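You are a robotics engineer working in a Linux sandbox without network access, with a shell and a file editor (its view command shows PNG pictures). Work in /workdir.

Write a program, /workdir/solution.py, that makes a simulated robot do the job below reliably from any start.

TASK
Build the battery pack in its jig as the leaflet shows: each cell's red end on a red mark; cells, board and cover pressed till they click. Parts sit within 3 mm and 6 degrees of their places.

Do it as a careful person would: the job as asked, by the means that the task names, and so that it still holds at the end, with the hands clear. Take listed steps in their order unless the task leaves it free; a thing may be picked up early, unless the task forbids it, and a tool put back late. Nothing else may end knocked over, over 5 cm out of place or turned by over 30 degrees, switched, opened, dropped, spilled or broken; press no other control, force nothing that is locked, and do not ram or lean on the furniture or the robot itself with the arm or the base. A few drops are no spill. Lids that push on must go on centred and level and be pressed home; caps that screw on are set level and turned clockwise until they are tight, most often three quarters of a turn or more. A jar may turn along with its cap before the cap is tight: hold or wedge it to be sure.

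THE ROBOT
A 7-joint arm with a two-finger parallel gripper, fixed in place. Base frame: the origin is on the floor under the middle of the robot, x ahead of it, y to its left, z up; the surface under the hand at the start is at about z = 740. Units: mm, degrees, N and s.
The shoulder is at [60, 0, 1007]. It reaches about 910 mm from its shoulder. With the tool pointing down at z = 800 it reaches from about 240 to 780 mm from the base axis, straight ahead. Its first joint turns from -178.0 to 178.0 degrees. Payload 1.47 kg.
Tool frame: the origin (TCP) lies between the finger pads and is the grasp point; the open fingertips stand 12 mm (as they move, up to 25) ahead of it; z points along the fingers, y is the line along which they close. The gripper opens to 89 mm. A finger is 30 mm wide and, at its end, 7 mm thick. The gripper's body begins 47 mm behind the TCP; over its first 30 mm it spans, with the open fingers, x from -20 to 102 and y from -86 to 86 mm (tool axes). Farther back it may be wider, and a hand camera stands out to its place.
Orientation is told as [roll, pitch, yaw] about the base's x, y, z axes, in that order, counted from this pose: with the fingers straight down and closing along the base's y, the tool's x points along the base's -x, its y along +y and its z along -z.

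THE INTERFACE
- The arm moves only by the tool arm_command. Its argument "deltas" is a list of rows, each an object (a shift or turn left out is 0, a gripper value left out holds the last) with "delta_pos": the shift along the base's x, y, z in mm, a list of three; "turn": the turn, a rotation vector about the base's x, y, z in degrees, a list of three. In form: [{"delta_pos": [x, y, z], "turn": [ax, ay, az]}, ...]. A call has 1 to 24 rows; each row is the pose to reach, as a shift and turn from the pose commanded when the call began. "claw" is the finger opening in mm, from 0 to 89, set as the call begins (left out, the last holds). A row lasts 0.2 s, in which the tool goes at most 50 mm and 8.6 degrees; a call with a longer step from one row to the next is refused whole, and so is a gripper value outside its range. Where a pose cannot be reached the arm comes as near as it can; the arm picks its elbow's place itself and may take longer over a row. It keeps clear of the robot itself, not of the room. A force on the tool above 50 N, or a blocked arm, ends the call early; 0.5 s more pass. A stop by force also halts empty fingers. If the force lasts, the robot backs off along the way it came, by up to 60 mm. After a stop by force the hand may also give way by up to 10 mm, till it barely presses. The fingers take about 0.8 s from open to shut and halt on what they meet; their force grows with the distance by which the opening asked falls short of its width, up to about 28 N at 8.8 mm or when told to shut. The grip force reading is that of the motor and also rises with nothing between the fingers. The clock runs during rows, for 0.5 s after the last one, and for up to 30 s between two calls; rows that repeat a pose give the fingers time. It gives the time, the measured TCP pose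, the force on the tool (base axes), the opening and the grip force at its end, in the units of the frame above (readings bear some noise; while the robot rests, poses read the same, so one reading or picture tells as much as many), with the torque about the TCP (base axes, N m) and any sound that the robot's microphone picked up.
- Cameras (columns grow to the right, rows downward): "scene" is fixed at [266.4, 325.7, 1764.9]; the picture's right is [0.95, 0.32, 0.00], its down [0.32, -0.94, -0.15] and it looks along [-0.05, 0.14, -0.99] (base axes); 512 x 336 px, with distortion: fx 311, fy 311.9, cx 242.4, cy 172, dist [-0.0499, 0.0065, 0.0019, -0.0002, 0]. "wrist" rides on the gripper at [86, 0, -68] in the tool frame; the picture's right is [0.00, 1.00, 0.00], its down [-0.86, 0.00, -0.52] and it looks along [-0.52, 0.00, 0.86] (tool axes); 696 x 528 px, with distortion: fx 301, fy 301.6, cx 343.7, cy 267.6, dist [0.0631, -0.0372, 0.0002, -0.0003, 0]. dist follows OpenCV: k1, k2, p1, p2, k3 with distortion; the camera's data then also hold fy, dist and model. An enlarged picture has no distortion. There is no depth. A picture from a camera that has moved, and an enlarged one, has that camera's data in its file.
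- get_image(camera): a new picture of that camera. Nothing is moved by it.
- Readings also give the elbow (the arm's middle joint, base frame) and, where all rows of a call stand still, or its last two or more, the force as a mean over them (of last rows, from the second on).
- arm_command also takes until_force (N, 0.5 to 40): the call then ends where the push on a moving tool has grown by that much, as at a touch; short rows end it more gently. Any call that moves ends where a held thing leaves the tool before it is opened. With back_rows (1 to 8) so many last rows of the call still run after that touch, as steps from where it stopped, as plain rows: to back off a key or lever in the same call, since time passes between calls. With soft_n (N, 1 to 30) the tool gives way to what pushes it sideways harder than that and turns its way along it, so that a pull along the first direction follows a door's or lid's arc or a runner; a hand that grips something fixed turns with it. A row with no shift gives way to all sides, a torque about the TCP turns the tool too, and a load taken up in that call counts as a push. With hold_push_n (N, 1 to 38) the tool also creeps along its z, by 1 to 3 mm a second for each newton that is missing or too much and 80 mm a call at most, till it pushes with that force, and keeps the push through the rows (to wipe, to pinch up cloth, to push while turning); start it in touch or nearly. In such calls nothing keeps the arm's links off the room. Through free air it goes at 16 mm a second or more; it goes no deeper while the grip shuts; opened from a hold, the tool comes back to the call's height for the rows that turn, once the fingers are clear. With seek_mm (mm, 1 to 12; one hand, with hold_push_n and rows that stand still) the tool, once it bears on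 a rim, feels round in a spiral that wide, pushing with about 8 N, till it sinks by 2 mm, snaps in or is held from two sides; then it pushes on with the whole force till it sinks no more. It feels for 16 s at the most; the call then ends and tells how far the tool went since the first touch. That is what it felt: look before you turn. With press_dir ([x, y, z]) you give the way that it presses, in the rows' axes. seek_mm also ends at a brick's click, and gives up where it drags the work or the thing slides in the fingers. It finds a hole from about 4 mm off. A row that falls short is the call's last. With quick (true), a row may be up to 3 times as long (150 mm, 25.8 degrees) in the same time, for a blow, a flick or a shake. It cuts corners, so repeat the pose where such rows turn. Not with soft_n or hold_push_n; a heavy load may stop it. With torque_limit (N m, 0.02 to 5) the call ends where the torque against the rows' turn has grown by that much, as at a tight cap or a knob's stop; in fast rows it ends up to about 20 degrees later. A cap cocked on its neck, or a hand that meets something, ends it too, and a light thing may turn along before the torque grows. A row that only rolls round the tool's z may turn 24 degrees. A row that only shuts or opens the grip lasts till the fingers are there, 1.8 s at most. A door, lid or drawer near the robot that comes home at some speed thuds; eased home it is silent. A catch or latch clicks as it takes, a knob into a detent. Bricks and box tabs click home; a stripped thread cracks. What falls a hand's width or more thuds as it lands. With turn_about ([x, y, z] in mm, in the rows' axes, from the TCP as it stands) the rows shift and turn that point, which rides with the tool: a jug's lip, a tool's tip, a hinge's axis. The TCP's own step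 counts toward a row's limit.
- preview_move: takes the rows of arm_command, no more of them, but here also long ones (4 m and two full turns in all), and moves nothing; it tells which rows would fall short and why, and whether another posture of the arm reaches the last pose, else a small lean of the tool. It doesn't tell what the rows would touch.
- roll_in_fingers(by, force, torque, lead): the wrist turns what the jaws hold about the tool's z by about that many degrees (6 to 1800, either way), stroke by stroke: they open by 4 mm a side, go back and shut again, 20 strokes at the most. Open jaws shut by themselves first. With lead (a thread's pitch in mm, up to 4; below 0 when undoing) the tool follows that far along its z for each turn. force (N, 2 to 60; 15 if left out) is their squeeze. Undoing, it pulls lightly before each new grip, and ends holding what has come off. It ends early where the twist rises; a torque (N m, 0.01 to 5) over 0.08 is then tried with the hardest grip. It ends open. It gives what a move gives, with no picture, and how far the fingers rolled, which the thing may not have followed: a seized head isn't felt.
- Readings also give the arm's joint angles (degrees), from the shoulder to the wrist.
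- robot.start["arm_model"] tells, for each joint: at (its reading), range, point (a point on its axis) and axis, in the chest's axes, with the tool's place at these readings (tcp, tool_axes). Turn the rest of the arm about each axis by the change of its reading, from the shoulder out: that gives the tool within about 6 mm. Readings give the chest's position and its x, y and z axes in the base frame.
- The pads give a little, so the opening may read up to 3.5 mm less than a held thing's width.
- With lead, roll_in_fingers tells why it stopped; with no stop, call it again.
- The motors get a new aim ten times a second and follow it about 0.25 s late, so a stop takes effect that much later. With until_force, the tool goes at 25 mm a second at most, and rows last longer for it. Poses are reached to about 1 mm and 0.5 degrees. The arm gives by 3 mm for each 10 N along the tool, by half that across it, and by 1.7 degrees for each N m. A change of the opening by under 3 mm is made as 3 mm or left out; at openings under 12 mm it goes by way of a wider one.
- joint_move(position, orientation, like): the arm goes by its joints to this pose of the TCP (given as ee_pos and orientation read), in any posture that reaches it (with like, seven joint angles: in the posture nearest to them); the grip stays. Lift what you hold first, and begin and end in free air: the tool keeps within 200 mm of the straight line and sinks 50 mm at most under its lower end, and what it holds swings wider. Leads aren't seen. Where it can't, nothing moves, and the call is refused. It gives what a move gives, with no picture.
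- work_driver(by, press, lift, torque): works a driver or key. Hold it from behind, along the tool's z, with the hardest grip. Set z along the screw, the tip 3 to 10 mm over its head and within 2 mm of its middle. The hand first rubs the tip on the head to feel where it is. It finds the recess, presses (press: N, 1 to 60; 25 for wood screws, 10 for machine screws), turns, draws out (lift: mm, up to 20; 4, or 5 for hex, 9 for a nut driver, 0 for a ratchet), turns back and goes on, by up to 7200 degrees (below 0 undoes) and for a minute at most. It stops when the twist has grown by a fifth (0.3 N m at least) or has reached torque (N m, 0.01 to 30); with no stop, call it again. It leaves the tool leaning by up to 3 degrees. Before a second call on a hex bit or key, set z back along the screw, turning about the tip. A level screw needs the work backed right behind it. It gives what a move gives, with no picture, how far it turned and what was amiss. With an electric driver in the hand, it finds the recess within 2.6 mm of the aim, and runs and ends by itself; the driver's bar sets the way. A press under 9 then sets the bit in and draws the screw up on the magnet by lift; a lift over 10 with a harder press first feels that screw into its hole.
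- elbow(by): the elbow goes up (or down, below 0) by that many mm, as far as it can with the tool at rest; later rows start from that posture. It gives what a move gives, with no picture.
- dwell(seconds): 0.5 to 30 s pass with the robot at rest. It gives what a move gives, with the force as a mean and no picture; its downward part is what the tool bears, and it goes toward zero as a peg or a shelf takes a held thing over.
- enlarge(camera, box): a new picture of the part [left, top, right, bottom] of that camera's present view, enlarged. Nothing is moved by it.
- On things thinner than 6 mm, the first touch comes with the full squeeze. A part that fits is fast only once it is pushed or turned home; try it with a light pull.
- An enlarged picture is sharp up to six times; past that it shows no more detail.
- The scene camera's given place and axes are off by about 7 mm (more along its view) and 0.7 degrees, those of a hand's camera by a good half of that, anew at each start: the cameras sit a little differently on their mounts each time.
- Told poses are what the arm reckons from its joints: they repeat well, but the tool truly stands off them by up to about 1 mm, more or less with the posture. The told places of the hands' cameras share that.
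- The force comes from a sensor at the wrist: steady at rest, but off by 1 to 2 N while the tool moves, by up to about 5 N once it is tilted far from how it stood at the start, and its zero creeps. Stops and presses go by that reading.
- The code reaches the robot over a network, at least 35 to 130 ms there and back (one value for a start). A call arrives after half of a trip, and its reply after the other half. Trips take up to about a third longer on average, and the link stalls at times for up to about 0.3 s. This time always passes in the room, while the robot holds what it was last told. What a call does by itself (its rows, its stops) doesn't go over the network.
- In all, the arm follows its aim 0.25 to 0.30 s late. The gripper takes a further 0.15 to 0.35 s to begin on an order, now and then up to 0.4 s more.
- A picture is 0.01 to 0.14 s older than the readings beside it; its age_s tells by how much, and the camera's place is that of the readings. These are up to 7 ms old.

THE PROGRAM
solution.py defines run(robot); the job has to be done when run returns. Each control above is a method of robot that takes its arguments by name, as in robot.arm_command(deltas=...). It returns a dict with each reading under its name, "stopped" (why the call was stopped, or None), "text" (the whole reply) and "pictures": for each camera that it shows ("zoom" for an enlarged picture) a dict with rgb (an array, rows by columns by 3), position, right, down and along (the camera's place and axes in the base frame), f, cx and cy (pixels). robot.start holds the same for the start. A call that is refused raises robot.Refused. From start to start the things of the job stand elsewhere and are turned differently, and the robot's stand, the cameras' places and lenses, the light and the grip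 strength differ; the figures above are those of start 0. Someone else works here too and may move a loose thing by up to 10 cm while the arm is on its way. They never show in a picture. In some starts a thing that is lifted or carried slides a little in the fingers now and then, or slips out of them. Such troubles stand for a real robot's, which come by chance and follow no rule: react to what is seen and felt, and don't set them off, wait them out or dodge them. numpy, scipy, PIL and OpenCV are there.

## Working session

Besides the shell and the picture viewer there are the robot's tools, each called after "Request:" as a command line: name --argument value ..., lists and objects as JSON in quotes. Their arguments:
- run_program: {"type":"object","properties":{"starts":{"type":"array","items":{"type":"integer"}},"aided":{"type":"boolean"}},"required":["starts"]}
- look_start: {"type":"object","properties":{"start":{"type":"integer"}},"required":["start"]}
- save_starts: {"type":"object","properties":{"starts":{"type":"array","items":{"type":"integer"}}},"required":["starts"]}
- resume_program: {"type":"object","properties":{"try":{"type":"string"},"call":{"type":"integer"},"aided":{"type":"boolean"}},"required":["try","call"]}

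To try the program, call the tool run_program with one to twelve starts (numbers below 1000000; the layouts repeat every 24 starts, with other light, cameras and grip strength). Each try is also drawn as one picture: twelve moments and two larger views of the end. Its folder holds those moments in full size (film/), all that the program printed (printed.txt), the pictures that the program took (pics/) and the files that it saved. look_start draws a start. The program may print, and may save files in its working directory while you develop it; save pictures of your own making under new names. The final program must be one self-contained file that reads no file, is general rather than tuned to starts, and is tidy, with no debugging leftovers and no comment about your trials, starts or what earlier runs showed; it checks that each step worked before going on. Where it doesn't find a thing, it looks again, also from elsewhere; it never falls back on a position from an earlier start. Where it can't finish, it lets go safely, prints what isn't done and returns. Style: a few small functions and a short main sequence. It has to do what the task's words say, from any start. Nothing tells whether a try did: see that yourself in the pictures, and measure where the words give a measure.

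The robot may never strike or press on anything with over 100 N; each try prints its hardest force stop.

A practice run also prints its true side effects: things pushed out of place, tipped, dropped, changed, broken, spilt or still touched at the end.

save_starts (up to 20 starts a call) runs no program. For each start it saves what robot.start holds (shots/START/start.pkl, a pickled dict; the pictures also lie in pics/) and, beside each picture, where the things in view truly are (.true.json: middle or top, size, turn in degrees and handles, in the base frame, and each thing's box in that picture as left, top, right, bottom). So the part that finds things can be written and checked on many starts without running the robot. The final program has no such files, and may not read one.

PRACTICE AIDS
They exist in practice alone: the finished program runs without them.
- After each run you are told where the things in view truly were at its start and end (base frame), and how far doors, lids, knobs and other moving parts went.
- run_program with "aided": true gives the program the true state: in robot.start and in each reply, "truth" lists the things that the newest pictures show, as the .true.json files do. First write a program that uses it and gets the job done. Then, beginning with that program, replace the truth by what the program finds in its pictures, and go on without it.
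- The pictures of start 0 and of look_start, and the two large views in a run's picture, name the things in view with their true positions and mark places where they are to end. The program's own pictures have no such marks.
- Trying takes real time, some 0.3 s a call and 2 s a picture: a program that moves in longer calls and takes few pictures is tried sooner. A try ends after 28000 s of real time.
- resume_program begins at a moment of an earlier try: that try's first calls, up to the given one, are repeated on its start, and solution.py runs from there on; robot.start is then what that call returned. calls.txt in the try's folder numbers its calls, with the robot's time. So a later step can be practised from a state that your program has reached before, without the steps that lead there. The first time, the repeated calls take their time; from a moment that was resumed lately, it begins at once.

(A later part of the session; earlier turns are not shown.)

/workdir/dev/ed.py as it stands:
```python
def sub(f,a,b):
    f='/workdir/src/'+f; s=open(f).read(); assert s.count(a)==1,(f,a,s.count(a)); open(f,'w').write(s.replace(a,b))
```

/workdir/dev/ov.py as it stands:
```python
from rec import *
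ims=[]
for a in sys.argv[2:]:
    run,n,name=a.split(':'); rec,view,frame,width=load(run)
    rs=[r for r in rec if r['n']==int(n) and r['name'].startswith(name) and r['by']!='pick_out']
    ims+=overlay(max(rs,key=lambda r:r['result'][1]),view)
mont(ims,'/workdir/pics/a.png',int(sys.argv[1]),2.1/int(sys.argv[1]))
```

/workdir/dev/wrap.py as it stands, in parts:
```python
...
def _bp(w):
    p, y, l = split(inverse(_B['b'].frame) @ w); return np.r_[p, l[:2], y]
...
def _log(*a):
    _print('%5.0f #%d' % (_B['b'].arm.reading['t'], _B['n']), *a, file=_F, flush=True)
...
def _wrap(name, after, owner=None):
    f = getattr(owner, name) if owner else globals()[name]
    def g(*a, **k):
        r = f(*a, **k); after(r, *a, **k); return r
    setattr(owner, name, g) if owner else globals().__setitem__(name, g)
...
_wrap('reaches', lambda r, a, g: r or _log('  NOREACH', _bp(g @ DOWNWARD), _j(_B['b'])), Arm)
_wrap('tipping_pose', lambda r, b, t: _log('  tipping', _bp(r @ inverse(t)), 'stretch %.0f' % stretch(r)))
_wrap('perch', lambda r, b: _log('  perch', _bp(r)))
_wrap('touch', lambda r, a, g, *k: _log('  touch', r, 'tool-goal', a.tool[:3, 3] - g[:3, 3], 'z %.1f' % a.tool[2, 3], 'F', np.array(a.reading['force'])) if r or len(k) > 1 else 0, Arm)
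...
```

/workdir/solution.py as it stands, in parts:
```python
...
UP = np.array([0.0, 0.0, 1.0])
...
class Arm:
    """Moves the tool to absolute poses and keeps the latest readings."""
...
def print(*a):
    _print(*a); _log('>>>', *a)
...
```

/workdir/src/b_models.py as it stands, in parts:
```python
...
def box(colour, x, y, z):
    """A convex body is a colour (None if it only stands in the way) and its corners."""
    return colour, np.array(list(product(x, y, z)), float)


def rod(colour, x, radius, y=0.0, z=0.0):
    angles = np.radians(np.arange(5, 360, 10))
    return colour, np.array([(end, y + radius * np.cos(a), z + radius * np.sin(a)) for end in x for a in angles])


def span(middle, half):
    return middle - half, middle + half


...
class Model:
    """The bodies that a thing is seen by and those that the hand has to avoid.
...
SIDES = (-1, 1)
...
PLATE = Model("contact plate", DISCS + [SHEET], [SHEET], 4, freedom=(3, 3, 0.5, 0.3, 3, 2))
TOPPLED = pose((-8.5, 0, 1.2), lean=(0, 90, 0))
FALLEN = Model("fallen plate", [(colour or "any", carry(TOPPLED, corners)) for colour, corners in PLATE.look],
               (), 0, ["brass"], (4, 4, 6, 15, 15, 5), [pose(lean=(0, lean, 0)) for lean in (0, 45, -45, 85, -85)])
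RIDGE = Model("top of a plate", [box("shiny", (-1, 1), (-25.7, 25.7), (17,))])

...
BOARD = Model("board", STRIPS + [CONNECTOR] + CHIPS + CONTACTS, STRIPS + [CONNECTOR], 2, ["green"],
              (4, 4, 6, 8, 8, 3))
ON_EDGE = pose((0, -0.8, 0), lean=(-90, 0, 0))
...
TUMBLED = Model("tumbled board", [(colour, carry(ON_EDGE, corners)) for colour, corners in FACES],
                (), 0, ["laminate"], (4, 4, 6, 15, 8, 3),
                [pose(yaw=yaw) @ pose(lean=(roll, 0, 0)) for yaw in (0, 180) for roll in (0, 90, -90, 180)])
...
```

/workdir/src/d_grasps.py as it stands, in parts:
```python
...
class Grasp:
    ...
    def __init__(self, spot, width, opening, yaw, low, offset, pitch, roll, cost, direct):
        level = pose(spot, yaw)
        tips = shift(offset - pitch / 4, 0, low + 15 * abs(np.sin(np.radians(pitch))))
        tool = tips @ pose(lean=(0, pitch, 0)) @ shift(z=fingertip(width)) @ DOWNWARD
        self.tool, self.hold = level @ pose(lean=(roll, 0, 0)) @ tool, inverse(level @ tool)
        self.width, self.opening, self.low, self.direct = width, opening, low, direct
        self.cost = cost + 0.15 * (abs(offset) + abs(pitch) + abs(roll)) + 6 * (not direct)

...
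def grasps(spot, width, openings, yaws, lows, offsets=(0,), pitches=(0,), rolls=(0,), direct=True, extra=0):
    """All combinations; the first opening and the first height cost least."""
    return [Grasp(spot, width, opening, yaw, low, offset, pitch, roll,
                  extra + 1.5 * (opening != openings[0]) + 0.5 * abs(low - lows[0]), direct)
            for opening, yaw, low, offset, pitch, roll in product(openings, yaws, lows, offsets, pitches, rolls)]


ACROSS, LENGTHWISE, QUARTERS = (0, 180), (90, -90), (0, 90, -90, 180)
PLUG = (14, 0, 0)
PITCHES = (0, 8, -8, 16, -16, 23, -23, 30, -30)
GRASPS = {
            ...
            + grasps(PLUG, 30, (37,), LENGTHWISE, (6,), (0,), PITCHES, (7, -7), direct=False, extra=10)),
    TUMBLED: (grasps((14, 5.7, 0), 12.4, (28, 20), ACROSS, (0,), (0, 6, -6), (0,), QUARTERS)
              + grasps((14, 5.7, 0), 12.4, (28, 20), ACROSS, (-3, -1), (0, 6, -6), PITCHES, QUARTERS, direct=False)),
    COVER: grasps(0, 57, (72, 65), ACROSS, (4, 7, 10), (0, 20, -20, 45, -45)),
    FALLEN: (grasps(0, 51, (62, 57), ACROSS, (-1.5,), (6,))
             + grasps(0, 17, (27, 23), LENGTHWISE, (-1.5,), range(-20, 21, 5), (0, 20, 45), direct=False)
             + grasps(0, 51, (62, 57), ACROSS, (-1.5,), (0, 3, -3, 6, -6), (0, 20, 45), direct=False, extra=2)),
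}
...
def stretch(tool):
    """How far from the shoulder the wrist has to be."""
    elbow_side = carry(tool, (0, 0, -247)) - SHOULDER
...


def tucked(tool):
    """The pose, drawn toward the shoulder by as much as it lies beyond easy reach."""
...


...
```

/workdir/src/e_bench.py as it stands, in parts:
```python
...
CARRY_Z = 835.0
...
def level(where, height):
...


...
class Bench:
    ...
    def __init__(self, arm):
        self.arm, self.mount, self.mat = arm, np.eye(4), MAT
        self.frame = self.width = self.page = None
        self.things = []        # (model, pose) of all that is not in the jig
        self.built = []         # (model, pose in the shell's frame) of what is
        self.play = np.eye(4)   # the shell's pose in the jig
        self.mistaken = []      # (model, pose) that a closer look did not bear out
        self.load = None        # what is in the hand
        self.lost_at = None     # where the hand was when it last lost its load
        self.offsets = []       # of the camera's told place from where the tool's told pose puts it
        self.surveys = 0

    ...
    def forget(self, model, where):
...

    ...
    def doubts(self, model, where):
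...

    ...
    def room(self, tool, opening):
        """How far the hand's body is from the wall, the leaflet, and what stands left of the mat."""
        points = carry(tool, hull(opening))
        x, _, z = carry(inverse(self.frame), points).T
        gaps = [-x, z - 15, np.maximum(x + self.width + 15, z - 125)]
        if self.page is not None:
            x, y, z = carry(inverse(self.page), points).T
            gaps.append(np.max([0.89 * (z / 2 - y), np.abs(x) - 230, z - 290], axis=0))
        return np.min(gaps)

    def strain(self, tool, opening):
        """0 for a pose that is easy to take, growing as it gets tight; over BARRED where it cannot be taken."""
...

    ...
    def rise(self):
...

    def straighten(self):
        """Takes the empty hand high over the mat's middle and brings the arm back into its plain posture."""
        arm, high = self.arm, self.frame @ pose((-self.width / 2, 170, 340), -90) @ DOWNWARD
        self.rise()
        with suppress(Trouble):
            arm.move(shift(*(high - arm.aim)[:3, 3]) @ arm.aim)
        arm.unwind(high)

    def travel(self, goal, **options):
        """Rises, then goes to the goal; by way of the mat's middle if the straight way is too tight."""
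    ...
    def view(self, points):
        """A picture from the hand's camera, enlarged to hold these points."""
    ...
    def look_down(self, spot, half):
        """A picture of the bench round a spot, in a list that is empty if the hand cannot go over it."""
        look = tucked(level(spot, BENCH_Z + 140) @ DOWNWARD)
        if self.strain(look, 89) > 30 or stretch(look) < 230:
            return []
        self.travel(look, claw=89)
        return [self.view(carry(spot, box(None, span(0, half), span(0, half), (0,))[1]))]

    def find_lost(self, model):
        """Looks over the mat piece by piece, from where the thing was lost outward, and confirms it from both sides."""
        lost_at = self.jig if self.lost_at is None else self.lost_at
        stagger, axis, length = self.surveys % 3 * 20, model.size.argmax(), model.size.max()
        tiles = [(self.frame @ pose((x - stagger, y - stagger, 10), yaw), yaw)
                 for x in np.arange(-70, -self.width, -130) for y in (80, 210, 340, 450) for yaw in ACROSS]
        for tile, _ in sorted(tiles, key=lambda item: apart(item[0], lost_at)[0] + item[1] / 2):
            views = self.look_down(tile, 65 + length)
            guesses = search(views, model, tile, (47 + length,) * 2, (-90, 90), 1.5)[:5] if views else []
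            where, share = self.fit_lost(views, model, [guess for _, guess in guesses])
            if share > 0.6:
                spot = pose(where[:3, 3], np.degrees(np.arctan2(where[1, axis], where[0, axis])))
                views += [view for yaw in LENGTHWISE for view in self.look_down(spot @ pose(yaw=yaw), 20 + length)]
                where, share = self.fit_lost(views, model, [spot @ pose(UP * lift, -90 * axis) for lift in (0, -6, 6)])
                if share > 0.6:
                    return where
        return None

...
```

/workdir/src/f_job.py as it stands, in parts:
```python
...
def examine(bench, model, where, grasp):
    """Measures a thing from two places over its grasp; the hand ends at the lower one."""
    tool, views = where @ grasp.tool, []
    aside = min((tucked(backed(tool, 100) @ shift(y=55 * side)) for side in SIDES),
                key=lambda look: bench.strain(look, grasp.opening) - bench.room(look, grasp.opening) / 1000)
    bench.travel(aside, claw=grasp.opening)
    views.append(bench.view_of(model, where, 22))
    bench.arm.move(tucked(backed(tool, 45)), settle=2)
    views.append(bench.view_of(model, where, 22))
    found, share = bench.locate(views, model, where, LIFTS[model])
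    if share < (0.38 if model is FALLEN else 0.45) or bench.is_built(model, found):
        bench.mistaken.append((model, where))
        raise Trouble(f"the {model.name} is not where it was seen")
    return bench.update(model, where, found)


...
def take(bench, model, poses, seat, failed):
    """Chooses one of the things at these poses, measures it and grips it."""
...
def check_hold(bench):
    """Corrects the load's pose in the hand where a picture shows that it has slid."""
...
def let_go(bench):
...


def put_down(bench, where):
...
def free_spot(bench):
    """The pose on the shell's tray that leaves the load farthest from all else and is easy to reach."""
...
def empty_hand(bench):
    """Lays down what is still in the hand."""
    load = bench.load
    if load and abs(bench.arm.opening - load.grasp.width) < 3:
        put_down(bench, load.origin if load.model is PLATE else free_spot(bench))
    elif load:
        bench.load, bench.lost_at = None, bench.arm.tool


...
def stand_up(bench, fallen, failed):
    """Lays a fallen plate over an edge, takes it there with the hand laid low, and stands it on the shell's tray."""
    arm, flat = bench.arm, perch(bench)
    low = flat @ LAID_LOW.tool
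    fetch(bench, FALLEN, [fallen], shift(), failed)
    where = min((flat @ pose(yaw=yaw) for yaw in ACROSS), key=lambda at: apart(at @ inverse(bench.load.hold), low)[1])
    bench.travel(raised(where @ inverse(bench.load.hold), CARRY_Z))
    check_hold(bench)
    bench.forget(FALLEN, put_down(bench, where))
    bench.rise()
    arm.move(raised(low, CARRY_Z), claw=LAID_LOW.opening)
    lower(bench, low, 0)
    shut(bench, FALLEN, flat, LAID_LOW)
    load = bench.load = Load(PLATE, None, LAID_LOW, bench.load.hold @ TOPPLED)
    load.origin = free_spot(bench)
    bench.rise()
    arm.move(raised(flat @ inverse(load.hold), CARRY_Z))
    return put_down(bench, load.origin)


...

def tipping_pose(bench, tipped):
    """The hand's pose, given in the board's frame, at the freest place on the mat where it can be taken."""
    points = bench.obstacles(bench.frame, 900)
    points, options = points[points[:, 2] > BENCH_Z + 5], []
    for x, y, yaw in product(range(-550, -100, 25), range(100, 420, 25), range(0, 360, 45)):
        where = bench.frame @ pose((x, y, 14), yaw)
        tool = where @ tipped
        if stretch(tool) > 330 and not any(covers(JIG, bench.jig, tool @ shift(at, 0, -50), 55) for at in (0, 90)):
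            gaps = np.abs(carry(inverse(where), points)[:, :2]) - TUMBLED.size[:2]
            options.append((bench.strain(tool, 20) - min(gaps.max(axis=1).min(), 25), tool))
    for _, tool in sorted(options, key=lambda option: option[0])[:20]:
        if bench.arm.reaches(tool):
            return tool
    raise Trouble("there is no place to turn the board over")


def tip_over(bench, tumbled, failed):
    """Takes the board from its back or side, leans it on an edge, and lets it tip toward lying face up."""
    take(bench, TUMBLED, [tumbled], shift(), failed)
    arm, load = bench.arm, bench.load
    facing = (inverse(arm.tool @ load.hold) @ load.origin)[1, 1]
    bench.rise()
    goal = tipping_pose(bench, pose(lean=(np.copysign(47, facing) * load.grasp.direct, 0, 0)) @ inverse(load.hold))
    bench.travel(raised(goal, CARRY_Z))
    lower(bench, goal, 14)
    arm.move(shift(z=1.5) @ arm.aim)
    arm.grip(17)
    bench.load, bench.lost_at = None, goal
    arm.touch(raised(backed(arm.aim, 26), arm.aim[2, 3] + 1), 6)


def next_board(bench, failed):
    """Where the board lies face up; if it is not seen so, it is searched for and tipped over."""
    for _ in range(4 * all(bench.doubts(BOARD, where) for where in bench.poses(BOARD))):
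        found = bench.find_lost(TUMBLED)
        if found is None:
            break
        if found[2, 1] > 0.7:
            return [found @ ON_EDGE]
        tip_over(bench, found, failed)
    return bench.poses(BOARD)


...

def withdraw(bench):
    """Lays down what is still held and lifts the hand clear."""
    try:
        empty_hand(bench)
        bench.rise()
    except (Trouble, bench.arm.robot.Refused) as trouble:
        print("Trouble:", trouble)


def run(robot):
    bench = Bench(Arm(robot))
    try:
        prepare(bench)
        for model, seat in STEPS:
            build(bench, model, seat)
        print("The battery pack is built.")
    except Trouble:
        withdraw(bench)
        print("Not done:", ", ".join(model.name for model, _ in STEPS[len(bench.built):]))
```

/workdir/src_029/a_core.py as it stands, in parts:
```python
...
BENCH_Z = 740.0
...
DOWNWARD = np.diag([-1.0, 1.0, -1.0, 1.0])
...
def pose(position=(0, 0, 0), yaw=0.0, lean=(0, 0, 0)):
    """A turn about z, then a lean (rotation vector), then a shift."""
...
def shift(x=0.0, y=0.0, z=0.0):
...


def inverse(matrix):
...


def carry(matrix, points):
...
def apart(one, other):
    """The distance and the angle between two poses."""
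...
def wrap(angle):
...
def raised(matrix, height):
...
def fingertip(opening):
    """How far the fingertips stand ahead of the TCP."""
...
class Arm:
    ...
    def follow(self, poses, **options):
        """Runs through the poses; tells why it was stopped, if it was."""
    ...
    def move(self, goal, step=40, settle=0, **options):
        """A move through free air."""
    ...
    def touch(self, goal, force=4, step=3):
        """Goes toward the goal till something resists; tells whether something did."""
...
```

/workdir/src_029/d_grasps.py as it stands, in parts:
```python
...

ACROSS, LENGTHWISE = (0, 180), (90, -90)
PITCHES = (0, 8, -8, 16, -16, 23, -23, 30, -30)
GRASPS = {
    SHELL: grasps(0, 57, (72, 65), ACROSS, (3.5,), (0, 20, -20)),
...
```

```bash
cd /workdir/dev && python - <<'EOF'
from ed import sub
# fallen plate: symmetric model, more grasps
sub('b_models.py','''FALLEN = Model("fallen plate", [(colour or "any", carry(TOPPLED, corners)) for colour, corners in PLATE.look],
               (), 0, ["brass"], (4, 4, 6, 15, 15, 5), [pose(lean=(0, lean, 0)) for lean in (0, 45, -45, 85, -85)])
''','''EITHER_WAY = ([rod("brass", (i * 1.1,), 4.4, j * 16.5, 8.5) for i in SIDES for j in SIDES]
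              + [box("any", (-1, 1), (-25.5, 25.5), (0, 17))])
FALLEN = Model("fallen plate", [(colour, carry(TOPPLED, corners)) for colour, corners in EITHER_WAY],
               (), 0, ["brass"], (4, 4, 6, 15, 15, 5), [pose(lean=(0, lean, 0)) for lean in (0, 45, -45, 85, -85)])
''')
sub('d_grasps.py','''(abs(offset) + abs(pitch) + abs(roll))''','''(abs(offset) + abs(pitch) + abs(wrap(4 * roll)) / 4)''')
sub('d_grasps.py','''    TUMBLED: (grasps((14, 5.7, 0), 12.4, (28, 20), ACROSS, (0,), (0, 6, -6), (0,), QUARTERS)
              + grasps((14, 5.7, 0), 12.4, (28, 20), ACROSS, (-3, -1), (0, 6, -6), PITCHES, QUARTERS, direct=False)),
''','''    TUMBLED: grasps(WAIST, 12.4, (28, 21), ACROSS, (-2.5, 0), (0, 6, -6), (0, 12, -12, 24, -24), range(-180, 180, 15)),
''')
sub('d_grasps.py','''ACROSS, LENGTHWISE, QUARTERS = (0, 180), (90, -90), (0, 90, -90, 180)
PLUG = (14, 0, 0)
''','''ACROSS, LENGTHWISE = (0, 180), (90, -90)
PLUG, WAIST = (14, 0, 0), (14, 5.7, 0)
''')
sub('d_grasps.py','''range(-20, 21, 5), (0, 20, 45), direct=False)
             + grasps(0, 51, (62, 57), ACROSS, (-1.5,), (0, 3, -3, 6, -6), (0, 20, 45), direct=False, extra=2)),''',
'''range(-20, 21, 5), (0, 20, -20, 45), direct=False)
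             + grasps(0, 51, (62, 57), ACROSS, (-1.5,), range(-6, 7, 3), (0, 20, -20, 45), direct=False, extra=2)),''')
sub('e_bench.py','''np.maximum(x + self.width + 15, z - 125)''','''np.maximum(x + self.width + 15, z - 105)''')
sub('e_bench.py','''        look = tucked(level(spot, BENCH_Z + 140) @ DOWNWARD)
        if self.strain(look, 89) > 30 or stretch(look) < 230:
            return []
        self.travel(look, claw=89)
        return [self.view(carry(spot, box(None, span(0, half), span(0, half), (0,))[1]))]
''','''        look = tucked(level(spot, BENCH_Z + 140) @ DOWNWARD)
        if self.strain(look, 89) < 30:
            with suppress(Trouble):
                self.travel(look, claw=89)
                return [self.view(carry(spot, box(None, span(0, half), span(0, half), (0,))[1]))]
        return []
''')
sub('e_bench.py','''                if share > 0.6:
                    return where
''','''                if share > 0.6:
                    self.glimpses = {model: views}
                    return where
''')
sub('e_bench.py','''        self.offsets = []  ''','''        self.glimpses = {}      # the views in which a lost thing was found, by its model
        self.offsets = []  ''')
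sub('f_job.py','''    tool, views = where @ grasp.tool, []
''','''    tool, views = where @ grasp.tool, bench.glimpses.pop(model, [])
''')
sub('f_job.py','''    bench.travel(raised(where @ inverse(bench.load.hold), CARRY_Z))
    check_hold(bench)
    bench.forget(FALLEN''','''    bench.forget(FALLEN''')
sub('f_job.py','''    arm.move(raised(flat @ inverse(load.hold), CARRY_Z))
''','''    arm.move(tucked(raised(flat @ inverse(load.hold), CARRY_Z)))
''')
sub('f_job.py','''    if load and abs(bench.arm.opening - load.grasp.width) < 3:
        put_down(''','''    if load and abs(bench.arm.opening - load.grasp.width) < 3:
        bench.straighten()
        put_down(''')
sub('e_bench.py','"""Takes the empty hand high','"""Takes the hand high')
s=open('/workdir/src/f_job.py').read()
a=s.index('def tipping_pose'); b=s.index('def next_board')
s=s[:a]+'''def tip_over(bench, tumbled, failed):
    """Lays the board in the open as it lay, and with one finger rolls it a quarter turn toward lying face up."""
    take(bench, TUMBLED, [tumbled], shift(), failed)
    arm, load = bench.arm, bench.load
    plug_side = (inverse(arm.tool @ load.hold) @ load.origin)[1, 1]
    where = put_down(bench, free_spot(bench))
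    away = where @ pose(WAIST, np.copysign(90, -plug_side))
    hinge, facing = away @ shift(6.3, 0, -6.5), min(LENGTHWISE, key=lambda yaw: apart(away @ pose(yaw=yaw) @ DOWNWARD, arm.aim)[1])
    pad_to_tool = shift(18, 0, fingertip(36)) @ pose(yaw=facing) @ DOWNWARD
    arc = [carry(pose(lean=(0, angle, 0)), (-12.6, 0, 9)) for angle in range(0, 61, 6)]
    poses = [hinge @ shift(*point) @ pad_to_tool for point in [(-16, 0, 30), (-16, 0, 9)] + arc]
    arm.move(poses[0], settle=2, claw=36)
    arm.move(poses[1], 8)
    arm.follow(poses[2:], until_force=6)
    bench.lost_at = where


'''+s[b:]
a=s.index('def withdraw'); b=s.index('def run(')
s=s[:a]+'''def withdraw(bench):
    """Lays down what is still held, if need be right under the hand, and lifts the hand clear."""
    arm = bench.arm
    with suppress(Trouble, arm.robot.Refused):
        empty_hand(bench)
    with suppress(Trouble, arm.robot.Refused):
        if bench.load:
            arm.touch(raised(arm.aim, BENCH_Z), 3)
            let_go(bench)
        bench.rise()


'''+s[b:]
open('/workdir/src/f_job.py','w').write(s)
w=open('/workdir/dev/wrap.py').read()
w=w.replace("_wrap('tipping_pose', lambda r, b, t: _log('  tipping', _bp(r @ inverse(t)), 'stretch %.0f' % stretch(r)))\n","_wrap('tip_over', lambda r, b, *a: _log('  tipped', b.arm.reading['stopped'], np.array(b.arm.reading['force'])))\n")
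open('/workdir/dev/wrap.py','w').write(w)
EOF
cd .. ; cat mkf.sh dev/flip.py; ./mk.sh
```

```text
#!/bin/sh
cd /workdir && cat src/*.py dev/wrap.py dev/flip.py > solution.py && echo "SEED = $1" >> solution.py && python -c "import solution"

# ============ recovery practice: drop the board with the hand leaning
_insert = insert
STEPS = [STEPS[0], STEPS[-2]]; build.__defaults__ = (5,)
def insert(bench, seat):
    arm, load = bench.arm, bench.load
    if load.model is BOARD and not _B.get('dropped'):
        _B['dropped'] = 1
        rng = np.random.default_rng(int(abs(arm.robot.r.start['ee_pos'][0] * 100)) + SEED)
        for _ in range(99):
            goal = bench.frame @ pose((rng.uniform(-450, -60), rng.uniform(60, 420), rng.uniform(35, 70)), rng.uniform(-180, 180)) @ pose(lean=(rng.choice([-1, 1]) * rng.uniform(45, 60), 0, 0)) @ inverse(load.hold)
            if bench.strain(goal, 40) < 1 and stretch(goal) > 300: break
        bench.travel(raised(goal, CARRY_Z)); arm.move(goal); arm.grip(40); arm.move(backed(goal, 40)); _log('DROP', _bp(goal @ load.hold))
        raise Trouble('test drop')
    return _insert(bench, seat)
```

```bash
cd /workdir/dev && python - <<'EOF'
from ed import sub
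sub('d_grasps.py','''    TUMBLED: grasps(WAIST, 12.4, (28, 21), ACROSS, (-2.5, 0), (0, 6, -6), (0, 12, -12, 24, -24), range(-180, 180, 15)),
''','''    TUMBLED: grasps(WAIST, 12.4, (28, 21), ACROSS, (-2.5, 0), (0, 6, -6), range(-24, 25, 12), range(-180, 180, 15),
                    direct=False),
''')
s=open('/workdir/src/f_job.py').read()
a=s.index('def tip_over'); b=s.index('def insert')
s=s[:a]+'''def tip_over(arm, middle):
    """With one finger, rolls the board whose middle lies at this pose a quarter turn along that pose's x."""
    hinge = middle @ shift(6.4, 0, -6.5)
    hand = min((shift(18, 0, fingertip(36)) @ pose(yaw=yaw) @ DOWNWARD for yaw in LENGTHWISE),
               key=lambda tool: apart(hinge @ tool, arm.aim)[1])
    arc = [carry(pose(lean=(0, angle, 0)), (-12.8, 0, 9)) for angle in range(0, 61, 6)]
    arm.move(hinge @ shift(-16, 0, 30) @ hand, settle=2, claw=36)
    arm.follow([hinge @ shift(*point) @ hand for point in [(-16, 0, 18), (-16, 0, 9)] + arc], until_force=6)


def next_board(bench, failed):
    """Where the board lies face up; if it is not seen so, it is searched for, laid in the open and tipped over."""
    for _ in range(4 * all(bench.doubts(BOARD, where) for where in bench.poses(BOARD))):
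        found = bench.find_lost(TUMBLED)
        if found is None:
            break
        if found[2, 1] > 0.7:
            return [found @ ON_EDGE]
        take(bench, TUMBLED, [found], shift(), failed)
        _, sideways, upward = (inverse(bench.arm.tool @ bench.load.hold) @ bench.load.origin)[:3, 1]
        bench.lost_at = put_down(bench, free_spot(bench))
        if upward < 0.7:
            tip_over(bench.arm, bench.lost_at @ pose(WAIST, np.copysign(90, -sideways)))
    return bench.poses(BOARD)


'''+s[b:]
open('/workdir/src/f_job.py','w').write(s)
w=open('/workdir/dev/wrap.py').read()
w=w.replace("lambda r, b, *a: _log('  tipped', b.arm.reading['stopped'], np.array(b.arm.reading['force']))","lambda r, a, m: _log('  tipped', _bp(m), a.reading['stopped'], np.array(a.reading['force']))")
open('/workdir/dev/wrap.py','w').write(w)
w=open('/workdir/dev/flip.py').read()
w=w.replace("rng.uniform(35, 70)","rng.uniform(60, 100)").replace("rng.uniform(45, 60)","rng.uniform(50, 65)")
open('/workdir/dev/flip.py','w').write(w)
EOF
cd .. ; ./mkf.sh 5
```

```text
(no output)
```

Request:
run_program --starts '[1,6,10,11]'

```text
start 1: the program ran to its end; ended at 573 s after 418 calls; force stops 0; side effects: none; picture: runs/036_start1/film.png
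truly, at the start (base frame, mm): battery jig middle [568.0, 107.0, 749.0], turned -99.0 degrees; battery shell middle [430.0, 107.0, 756.0], turned -88.0 degrees; contact plate middle [589.0, -93.0, 753.0], turned -90.0 degrees; contact plate middle [589.0, -135.0, 753.0], turned -90.0 degrees; contact plate middle [589.0, -177.0, 753.0], turned -90.0 degrees; contact plate middle [588.0, -219.0, 753.0], turned -90.0 degrees; protection board middle [699.0, -316.0, 746.0], turned 4.0 degrees; battery cover middle [342.0, 104.0, 751.0], turned -88.0 degrees; lithium cell middle [310.0, -321.0, 749.0], turned 69.0 degrees; lithium cell middle [388.0, -336.0, 749.0], turned -136.0 degrees; lithium cell middle [380.0, -105.0, 753.0], turned 90.0 degrees; lithium cell middle [380.0, -205.0, 753.0], turned -90.0 degrees; lithium cell middle [432.0, -105.0, 753.0], turned -90.0 degrees; lithium cell middle [270.0, -31.0, 749.0], turned 90.0 degrees; shell tray middle [386.0, 106.0, 743.0], turned -88.0 degrees; print key middle [667.0, 310.0, 831.0], slid to -0.0 (shut 0.0, open 2.0)
truly, at the end (base frame, mm): battery jig middle [568.0, 107.0, 749.0], turned -99.0 degrees; battery shell middle [568.0, 107.0, 764.0], turned -99.0 degrees; protection board middle [402.0, 142.0, 750.0], turned -90.0 degrees; battery cover middle [342.0, 104.0, 751.0], turned -88.0 degrees; lithium cell middle [310.0, -321.0, 749.0], turned 69.0 degrees; lithium cell middle [388.0, -336.0, 749.0], turned -136.0 degrees; lithium cell middle [380.0, -105.0, 753.0], turned 90.0 degrees; lithium cell middle [380.0, -205.0, 753.0], turned -90.0 degrees; lithium cell middle [432.0, -105.0, 753.0], turned -90.0 degrees; lithium cell middle [270.0, -31.0, 749.0], turned 90.0 degrees; shell tray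 middle [386.0, 106.0, 743.0], turned -88.0 degrees; cell tray middle [380.0, -155.0, 747.0], turned -90.0 degrees; plate tray middle [559.0, -155.0, 746.0], turned -90.0 degrees; print key middle [667.0, 310.0, 831.0], slid to -0.0 (shut 0.0, open 2.0); label printer middle [705.0, 338.0, 802.0], turned -90.0 degrees; battery leaflet middle [830.0, 35.0, 873.0], turned -96.0 degrees
truly, parts that move: print key slides from 0 (shut) to 2 (open) mm: -0 at the start, -0 to -0 on the way, -0 at the end
Trouble: test drop
Trouble: the fingers did not shut on the tumbled board
Trouble: the fingers did not shut on the tumbled board
Trouble: no board is in sight and in reach
Trouble: the fingers met something at the tumbled board
Not done: board

start 6: the program ran to its end; ended at 154 s after 130 calls; force stops 0; side effects: none; picture: runs/036_start6/film.png
truly, at the start (base frame, mm): battery jig middle [3.0, 598.0, 749.0], turned 167.0 degrees; battery shell middle [-30.0, 436.0, 756.0], turned 1.0 degrees; contact plate middle [299.0, 636.0, 753.0], turned -2.0 degrees; contact plate middle [341.0, 635.0, 753.0], turned -2.0 degrees; contact plate middle [383.0, 634.0, 753.0], turned -2.0 degrees; protection board middle [188.0, 497.0, 746.0], turned 0.0 degrees; battery cover middle [-29.0, 348.0, 751.0], turned 1.0 degrees; lithium cell middle [306.0, 433.0, 753.0], turned -126.0 degrees; lithium cell middle [209.0, 364.0, 753.0], turned -103.0 degrees; lithium cell middle [425.0, 289.0, 749.0], turned -178.0 degrees; lithium cell middle [433.0, 434.0, 749.0], turned -48.0 degrees; lithium cell middle [431.0, 361.0, 749.0], turned 9.0 degrees; lithium cell middle [278.0, 265.0, 749.0], turned -6.0 degrees; cell tray middle [255.0, 380.0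, 747.0], turned 0.0 degrees
truly, at the end (base frame, mm): battery jig middle [3.0, 598.0, 749.0], turned 167.0 degrees; battery shell middle [3.0, 598.0, 764.0], turned -13.0 degrees; contact plate middle [257.0, 638.0, 753.0], turned -2.0 degrees; contact plate middle [299.0, 636.0, 753.0], turned -2.0 degrees; contact plate middle [341.0, 635.0, 753.0], turned -2.0 degrees; contact plate middle [383.0, 634.0, 753.0], turned -2.0 degrees; protection board middle [3.0, 598.0, 779.0], turned -13.0 degrees; battery cover middle [-29.0, 348.0, 751.0], turned 1.0 degrees; lithium cell middle [306.0, 433.0, 753.0], turned -126.0 degrees; lithium cell middle [209.0, 364.0, 753.0], turned -103.0 degrees; lithium cell middle [425.0, 289.0, 749.0], turned -178.0 degrees; lithium cell middle [433.0, 434.0, 749.0], turned -48.0 degrees; lithium cell middle [431.0, 361.0, 749.0], turned 9.0 degrees; lithium cell middle [278.0, 265.0, 749.0], turned -6.0 degrees; shell tray middle [-29.0, 392.0, 743.0], turned 1.0 degrees; battery leaflet middle [166.0, 806.0, 873.0], turned -2.0 degrees
truly, parts that move: print key slides from 0 (shut) to 2 (open) mm: -0 at the start, -0 to -0 on the way, -0 at the end
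Trouble: test drop
The battery pack is built.

start 10: the program ran to its end; ended at 153 s after 131 calls; force stops 0; side effects: none; picture: runs/036_start10/film.png
truly, at the start (base frame, mm): battery jig middle [556.0, -129.0, 749.0], turned -78.0 degrees; battery shell middle [359.0, -66.0, 756.0], turned -89.0 degrees; contact plate middle [552.0, -341.0, 753.0], turned -91.0 degrees; contact plate middle [551.0, -383.0, 753.0], turned -91.0 degrees; contact plate middle [551.0, -425.0, 753.0], turned -91.0 degrees; contact plate middle [550.0, -467.0, 753.0], turned -91.0 degrees; protection board middle [636.0, -441.0, 746.0], turned -85.0 degrees; battery cover middle [271.0, -67.0, 751.0], turned -89.0 degrees; lithium cell middle [318.0, -408.0, 753.0], turned -178.0 degrees; lithium cell middle [320.0, -481.0, 749.0], turned -172.0 degrees; lithium cell middle [397.0, -526.0, 749.0], turned 171.0 degrees; lithium cell middle [484.0, -540.0, 749.0], turned 112.0 degrees; lithium cell middle [318.0, -286.0, 753.0], turned -51.0 degrees; lithium cell middle [386.0, -395.0, 753.0], turned 91.0 degrees; cell tray middle [334.0, -346.0, 747.0], turned -89.0 degrees
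truly, at the end (base frame, mm): battery jig middle [556.0, -129.0, 749.0], turned -78.0 degrees; battery shell middle [556.0, -129.0, 764.0], turned -78.0 degrees; contact plate middle [552.0, -341.0, 753.0], turned -91.0 degrees; contact plate middle [551.0, -383.0, 753.0], turned -91.0 degrees; contact plate middle [551.0, -425.0, 753.0], turned -91.0 degrees; contact plate middle [550.0, -467.0, 753.0], turned -91.0 degrees; protection board middle [556.0, -129.0, 779.0], turned -78.0 degrees; battery cover middle [271.0, -67.0, 751.0], turned -89.0 degrees; lithium cell middle [318.0, -408.0, 753.0], turned -178.0 degrees; lithium cell middle [320.0, -481.0, 749.0], turned -172.0 degrees; lithium cell middle [397.0, -526.0, 749.0], turned 171.0 degrees; lithium cell middle [484.0, -540.0, 749.0], turned 112.0 degrees; lithium cell middle [318.0, -286.0, 753.0], turned -51.0 degrees; lithium cell middle [386.0, -395.0, 753.0], turned 91.0 degrees; battery leaflet middle [784.0, -208.0, 873.0], turned -97.0 degrees; shell tray middle [315.0, -67.0, 743.0], turned -89.0 degrees
truly, parts that move: print key slides from 0 (shut) to 2 (open) mm: -0 at the start, -0 to -0 on the way, -0 at the end
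Trouble: test drop
The battery pack is built.

start 11: the program ran to its end; ended at 157 s after 133 calls; force stops 0; side effects: none; picture: runs/036_start11/film.png
truly, at the start (base frame, mm): battery jig middle [495.0, -60.0, 749.0], turned -90.0 degrees; battery shell middle [372.0, 29.0, 756.0], turned -92.0 degrees; contact plate middle [546.0, -255.0, 753.0], turned -83.0 degrees; contact plate middle [552.0, -297.0, 753.0], turned -83.0 degrees; contact plate middle [557.0, -339.0, 753.0], turned -83.0 degrees; contact plate middle [562.0, -380.0, 753.0], turned -83.0 degrees; protection board middle [472.0, -361.0, 757.0], turned 77.0 degrees; battery cover middle [284.0, 32.0, 751.0], turned -92.0 degrees; lithium cell middle [602.0, -144.0, 749.0], turned -36.0 degrees; lithium cell middle [233.0, -417.0, 749.0], turned 126.0 degrees; lithium cell middle [332.0, -130.0, 749.0], turned 13.0 degrees; lithium cell middle [330.0, -305.0, 753.0], turned -90.0 degrees; lithium cell middle [382.0, -205.0, 753.0], turned -90.0 degrees; lithium cell middle [335.0, -429.0, 749.0], turned -123.0 degrees; print key middle [617.0, 210.0, 831.0], slid to -0.0 (shut 0.0, open 2.0); shell tray middle [328.0, 30.0, 743.0], turned -92.0 degrees
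truly, at the end (base frame, mm): battery jig middle [495.0, -60.0, 749.0], turned -90.0 degrees; battery shell middle [495.0, -60.0, 764.0], turned -90.0 degrees; contact plate middle [546.0, -255.0, 753.0], turned -83.0 degrees; contact plate middle [552.0, -297.0, 753.0], turned -83.0 degrees; contact plate middle [557.0, -339.0, 753.0], turned -83.0 degrees; contact plate middle [562.0, -380.0, 753.0], turned -83.0 degrees; protection board middle [495.0, -60.0, 779.0], turned -90.0 degrees; battery cover middle [284.0, 32.0, 751.0], turned -92.0 degrees; lithium cell middle [602.0, -144.0, 749.0], turned -36.0 degrees; lithium cell middle [233.0, -417.0, 749.0], turned 126.0 degrees; lithium cell middle [332.0, -130.0, 749.0], turned 13.0 degrees; lithium cell middle [330.0, -305.0, 753.0], turned -90.0 degrees; lithium cell middle [382.0, -205.0, 753.0], turned -90.0 degrees; lithium cell middle [335.0, -429.0, 749.0], turned -123.0 degrees; shell tray middle [328.0, 30.0, 743.0], turned -92.0 degrees; battery leaflet middle [754.0, -146.0, 873.0], turned -88.0 degrees
truly, parts that move: print key slides from 0 (shut) to 2 (open) mm: -0 at the start, -0 to -0 on the way, -0 at the end
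Trouble: test drop
The battery pack is built.
```

```bash
cd /workdir && sed -n '/DROP/,$p' runs/036_start1/log.txt | grep -v "inspect\|straighten\|NOREACH\|locate jig\|sits False\|survey" | sed -E 's/ F \[.*//; s/ +/ /g' | cut -c1-160; grep -h "DROP\|locate board" runs/036_start{6,10,11}/log.txt | sed -E 's/ +/ /g' | cut -c1-120
```

```text
 100 #83 DROP [-259.5 226.7 65.4 -49.8 14. 164.2]
 100 #83 >>> Trouble: test drop
 173 #138 find_lost (array([-260.4, 219.4, 11.8, 131.6, 2.2, -178.4]), [-0.01, -0.75, -0.66])
 181 #144 locate tumbled board share 0.80 [-260.4 219.2 12.2 133.6 1.4 -179.4] moved [ 0.1 -0.4 -0.1 -2. 0.3 -0.4]
 189 #148 >>> Trouble: the fingers did not shut on the tumbled board
 249 #192 find_lost (array([-287.8, 220.1, 11.3, -49.8, 0.2, -0.3]), [0.0, -0.76, 0.65])
 257 #198 locate tumbled board share 0.63 [-287.7 220.3 11.3 -51.6 0.4 -0.2] moved [ 0. 0.2 0.2 -1.8 0.2 0.1]
 274 #207 >>> Trouble: the fingers did not shut on the tumbled board
 324 #247 find_lost (array([-260.3, 228.3, 12.7, 79.9, 0.7, -179.6]), [0.0, -0.98, 0.17])
 337 #255 locate tumbled board share 0.81 [-260.2 228.1 12.7 84.8 0.6 -179.8] moved [-0. 0.1 0.2 -4.8 0.1 -0. ]
 344 #258 took tumbled board w 13.2 cost 11.8 STAGE [ 12.4 -23.7 0. 82.2 36.6 -156. ] dev [0. 0. 0.2] room 19 stretch 367
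 357 #264 touch True tool-goal [0.4 0. 2.2] z 780.2
 365 #268 tipped [-492.2 184. 10.5 0. 0. 91.4] None [-0.2 -0.7 0. ]
 384 #283 find_lost (array([-500.1, 202.4, 10.8, -176.5, 2.2, -2.2]), [0.0, -0.06, -1.0])
 391 #289 locate tumbled board share 0.68 [-500.6 202.3 10.7 -177. -2. 0.6] moved [-0.6 0. 0.1 -0.5 -0.1 0. ]
 396 #292 took tumbled board w 12.7 cost 6.0 STAGE [ 14. 5.7 -23. -0. 0. 0. ] dev [0. 0. 0.2] room 63 stretch 310
 404 #297 touch True tool-goal [-0.3 0.3 2.1] z 773.8
 412 #301 tipped [-492.2 184. 10.5 0. 0. 91.4] None [ 0. -0.6 -0.2]
 429 #316 find_lost (array([-511.5, 189.2, 10.5, -177. , -4.8, 1.7]), [-0.0, -0.05, -1.0])
 436 #322 locate tumbled board share 0.84 [-511.5 189.2 10.4 -177.1 -2.9 0.5] moved [ 0. 0. 0.1 -0.1 0. 0. ]
 441 #325 took tumbled board w 12.7 cost 6.0 STAGE [ 14. 5.7 -23. 0. -0. 180. ] dev [ 0.5 0. -0.5] room 62 stretch 300
 450 #330 touch True tool-goal [0.4 0.1 2.1] z 773.1
 457 #334 tipped [-492.2 184. 10.5 0. 0. 91.4] None [-0.2 -0.3 -0.4]
 476 #349 find_lost (array([-506.5, 189.8, 10.3, -176.9, -3. , 0.5]), [0.0, -0.05, -1.0])
 483 #355 locate tumbled board share 0.89 [-506.5 189.8 10.3 -177.3 -4.8 1.8] moved [ 0.1 -0. 0. -0.4 -0. 0. ]
 489 #358 took tumbled board w 12.7 cost 6.0 STAGE [ 14. 5.7 -23. -0. 0. 0. ] dev [0.1 0. 0.3] room 63 stretch 300
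 497 #363 touch True tool-goal [ 0.4 -0.3 1.9] z 773.7
 504 #367 tipped [-492.2 184. 10.5 0. 0. 91.4] None [-0.2 -0.7 -0.1]
 504 #367 >>> Trouble: no board is in sight and in reach
 554 #407 find_lost (array([-506.1, 189.3, 10.4, -176.8, -1.2, -0.5]), [0.0, -0.06, -1.0])
 567 #415 locate tumbled board share 0.75 [-506.1 189.4 10.6 -176.8 -3.2 0.8] moved [ 0. -0.1 -0.2 -0. -0. 0. ]
 571 #417 touch True tool-goal [ 0. -0.4 2.4] z 775.6
 571 #417 >>> Trouble: the fingers met something at the tumbled board
 573 #418 >>> Not done: board
 81 #73 locate board share 0.86 [-310.9 250. -0. 0. 0. -0.5] moved [ 1.1 0.5 0.5 1.8 0. -0.1]
 97 #82 DROP [-130.2 155.6 66.8 -29.3 -47.9 -121.4]
 127 #111 locate board share 0.77 [-154.2 173.6 4. 0. -0. -94.9] moved [ 0.3 1.7 -0.1 2.4 -1.8 -0.6]
 82 #73 locate board share 0.88 [-146.4 431. -0. -0. 0. 5.2] moved [ 1.2 -0.5 -0.8 -2.7 -0.4 -0.2]
 96 #82 DROP [-394.1 419.6 89.1 60.2 -2.9 -2.7]
 125 #111 locate board share 0.74 [-391.4 459.2 -0. -0. 0. 9.5] moved [-0.2 0.5 -2.4 -3.5 1.1 0.3]
 76 #73 locate board share 0.57 [-135.5 272.8 11.2 14. -0.2 166.1] moved [ 1.2 -0.1 2.5 -4.6 -0.4 -0. ]
 91 #82 DROP [-96.6 282.5 72.2 -34. -53.7 57.7]
 130 #114 locate board share 0.86 [-80.4 303.2 6.2 -0.5 6. 31.6] moved [-0.5 0.8 2.2 3. 0.4 -0.1]
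```

```bash
cd /workdir/dev && python ov.py 2 036_start1:355:tumbled && sed -n '358,368p' ../runs/036_start1/calls.txt
```

```text
358 488.8 s arm_command
359 490.6 s arm_command
360 490.7 s preview_move
361 492.0 s arm_command
362 493.2 s arm_command
363 497.2 s arm_command
364 498.5 s arm_command
365 499.5 s arm_command
366 500.8 s arm_command
367 504.5 s arm_command
368 506.0 s arm_command
```

View /workdir/pics/a.png

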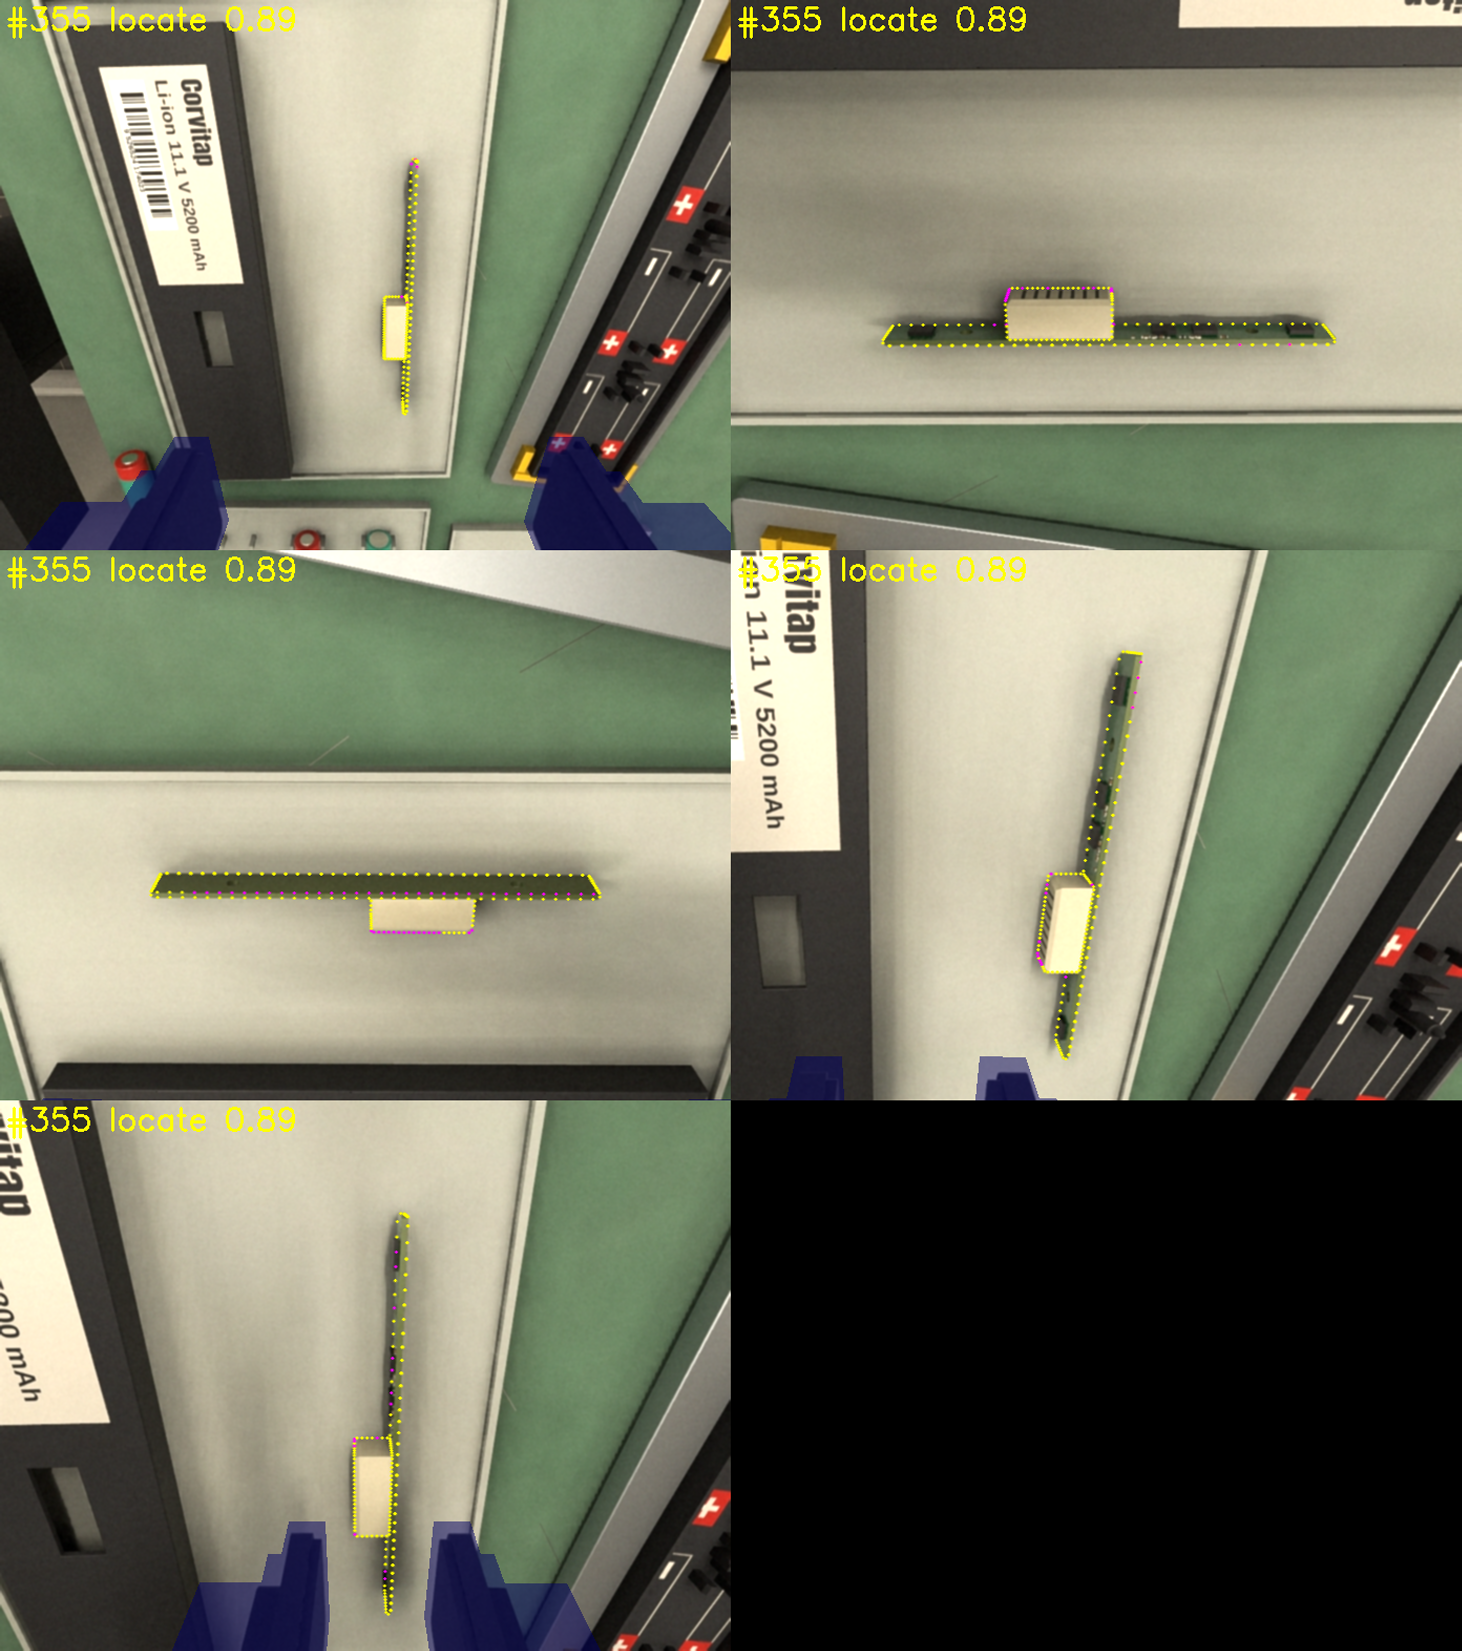

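```bash
cd /workdir && cat src/*.py > solution.py && cat >> solution.py <<'EOF'

def run(robot):
    arm = Arm(robot); t0 = arm.tool; d = t0[:3,1] * np.sign(t0[0,1]); ims = []
    def go(x, z):
        arm.follow([shift(*(d * (x + 16) + UP * (z - 30))) @ t0] * 2)
        p = robot.enlarge(camera='wrist', box=[248, 250, 448, 402])['pictures']['zoom']['rgb']
        im = cv2.resize(np.ascontiguousarray(p), (500, 380)); cv2.putText(im, '%.1f %.1f' % (x, z), (5, 25), 0, .8, (255, 255, 0), 2); ims.append(im)
        print(x, z, arm.reading['ee_pos'], arm.reading['force'])
    for x, z in [(-16, 9)] + [tuple(carry(pose(lean=(0, a, 0)), (-12.8, 0, 9))[::2]) for a in (0, 15, 30, 45, 60)] + [(4, 15.6), (7, 15.6), (10, 15.6)]: go(x, z)
    cv2.imwrite('steps.png', np.vstack([np.hstack(ims[k:k + 3]) for k in (0, 3, 6)])[..., ::-1])
EOF
```

```text
(no output)
```

Request:
resume_program --try "036_start1" --call 366

```text
start 1: the program ran to its end; ended at 512 s after 18 calls; force stops 0; side effects: none; picture: runs/037_start1/film.png
truly, at the start (base frame, mm): battery jig middle [568.0, 107.0, 749.0], turned -99.0 degrees; battery shell middle [430.0, 107.0, 756.0], turned -88.0 degrees; contact plate middle [589.0, -93.0, 753.0], turned -90.0 degrees; contact plate middle [589.0, -135.0, 753.0], turned -90.0 degrees; contact plate middle [589.0, -177.0, 753.0], turned -90.0 degrees; contact plate middle [588.0, -219.0, 753.0], turned -90.0 degrees; protection board middle [699.0, -316.0, 746.0], turned 4.0 degrees; battery cover middle [342.0, 104.0, 751.0], turned -88.0 degrees; lithium cell middle [310.0, -321.0, 749.0], turned 69.0 degrees; lithium cell middle [388.0, -336.0, 749.0], turned -136.0 degrees; lithium cell middle [380.0, -105.0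, 753.0], turned 90.0 degrees; lithium cell middle [380.0, -205.0, 753.0], turned -90.0 degrees; lithium cell middle [432.0, -105.0, 753.0], turned -90.0 degrees; lithium cell middle [270.0, -31.0, 749.0], turned 90.0 degrees; shell tray middle [386.0, 106.0, 743.0], turned -88.0 degrees; print key middle [667.0, 310.0, 831.0], slid to -0.0 (shut 0.0, open 2.0)
truly, at the end (base frame, mm): battery jig middle [568.0, 107.0, 749.0], turned -99.0 degrees; battery shell middle [568.0, 107.0, 764.0], turned -99.0 degrees; protection board middle [436.0, 107.0, 750.0], turned -88.0 degrees; battery cover middle [342.0, 104.0, 751.0], turned -88.0 degrees; lithium cell middle [310.0, -321.0, 749.0], turned 69.0 degrees; lithium cell middle [388.0, -336.0, 749.0], turned -136.0 degrees; lithium cell middle [380.0, -105.0, 753.0], turned 90.0 degrees; lithium cell middle [380.0, -205.0, 753.0], turned -90.0 degrees; lithium cell middle [432.0, -105.0, 753.0], turned -90.0 degrees; lithium cell middle [270.0, -31.0, 749.0], turned 90.0 degrees; shell tray middle [386.0, 106.0, 743.0], turned -88.0 degrees; cell tray middle [380.0, -155.0, 747.0], turned -90.0 degrees; plate tray middle [559.0, -155.0, 746.0], turned -90.0 degrees; label printer middle [705.0, 338.0, 802.0], turned -90.0 degrees; battery leaflet middle [830.0, 35.0, 873.0], turned -96.0 degrees; laptop service cover middle [487.0, 500.0, 761.0], turned -94.0 degrees
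truly, parts that move: print key slides from 0 (shut) to 2 (open) mm: -0 at the start, -0 to -0 on the way, -0 at the end
-16 9 [443.9, 93.6, 778.1] [0.0, -0.6, -0.1]
-12.8 9.0 [447.0, 94.0, 778.0] [-0.2, -0.7, -0.2]
-10.034479170577388 12.006216213913879 [450.5, 93.3, 780.2] [-0.2, -0.5, -0.1]
-6.585125168440817 14.194228634059948 [453.5, 93.8, 782.8] [-0.3, -0.7, -0.5]
-2.68700576850888 15.414927829866738 [457.7, 93.5, 784.3] [-0.1, -0.5, -0.3]
1.3942286340599443 15.585125168440817 [461.3, 93.7, 784.2] [-0.3, -0.4, -0.2]
4 15.6 [464.7, 94.2, 784.2] [0.0, -0.7, -0.3]
7 15.6 [467.1, 93.8, 784.2] [0.1, -0.6, -0.2]
10 15.6 [470.4, 94.1, 784.3] [0.1, -0.5, -0.3]
```

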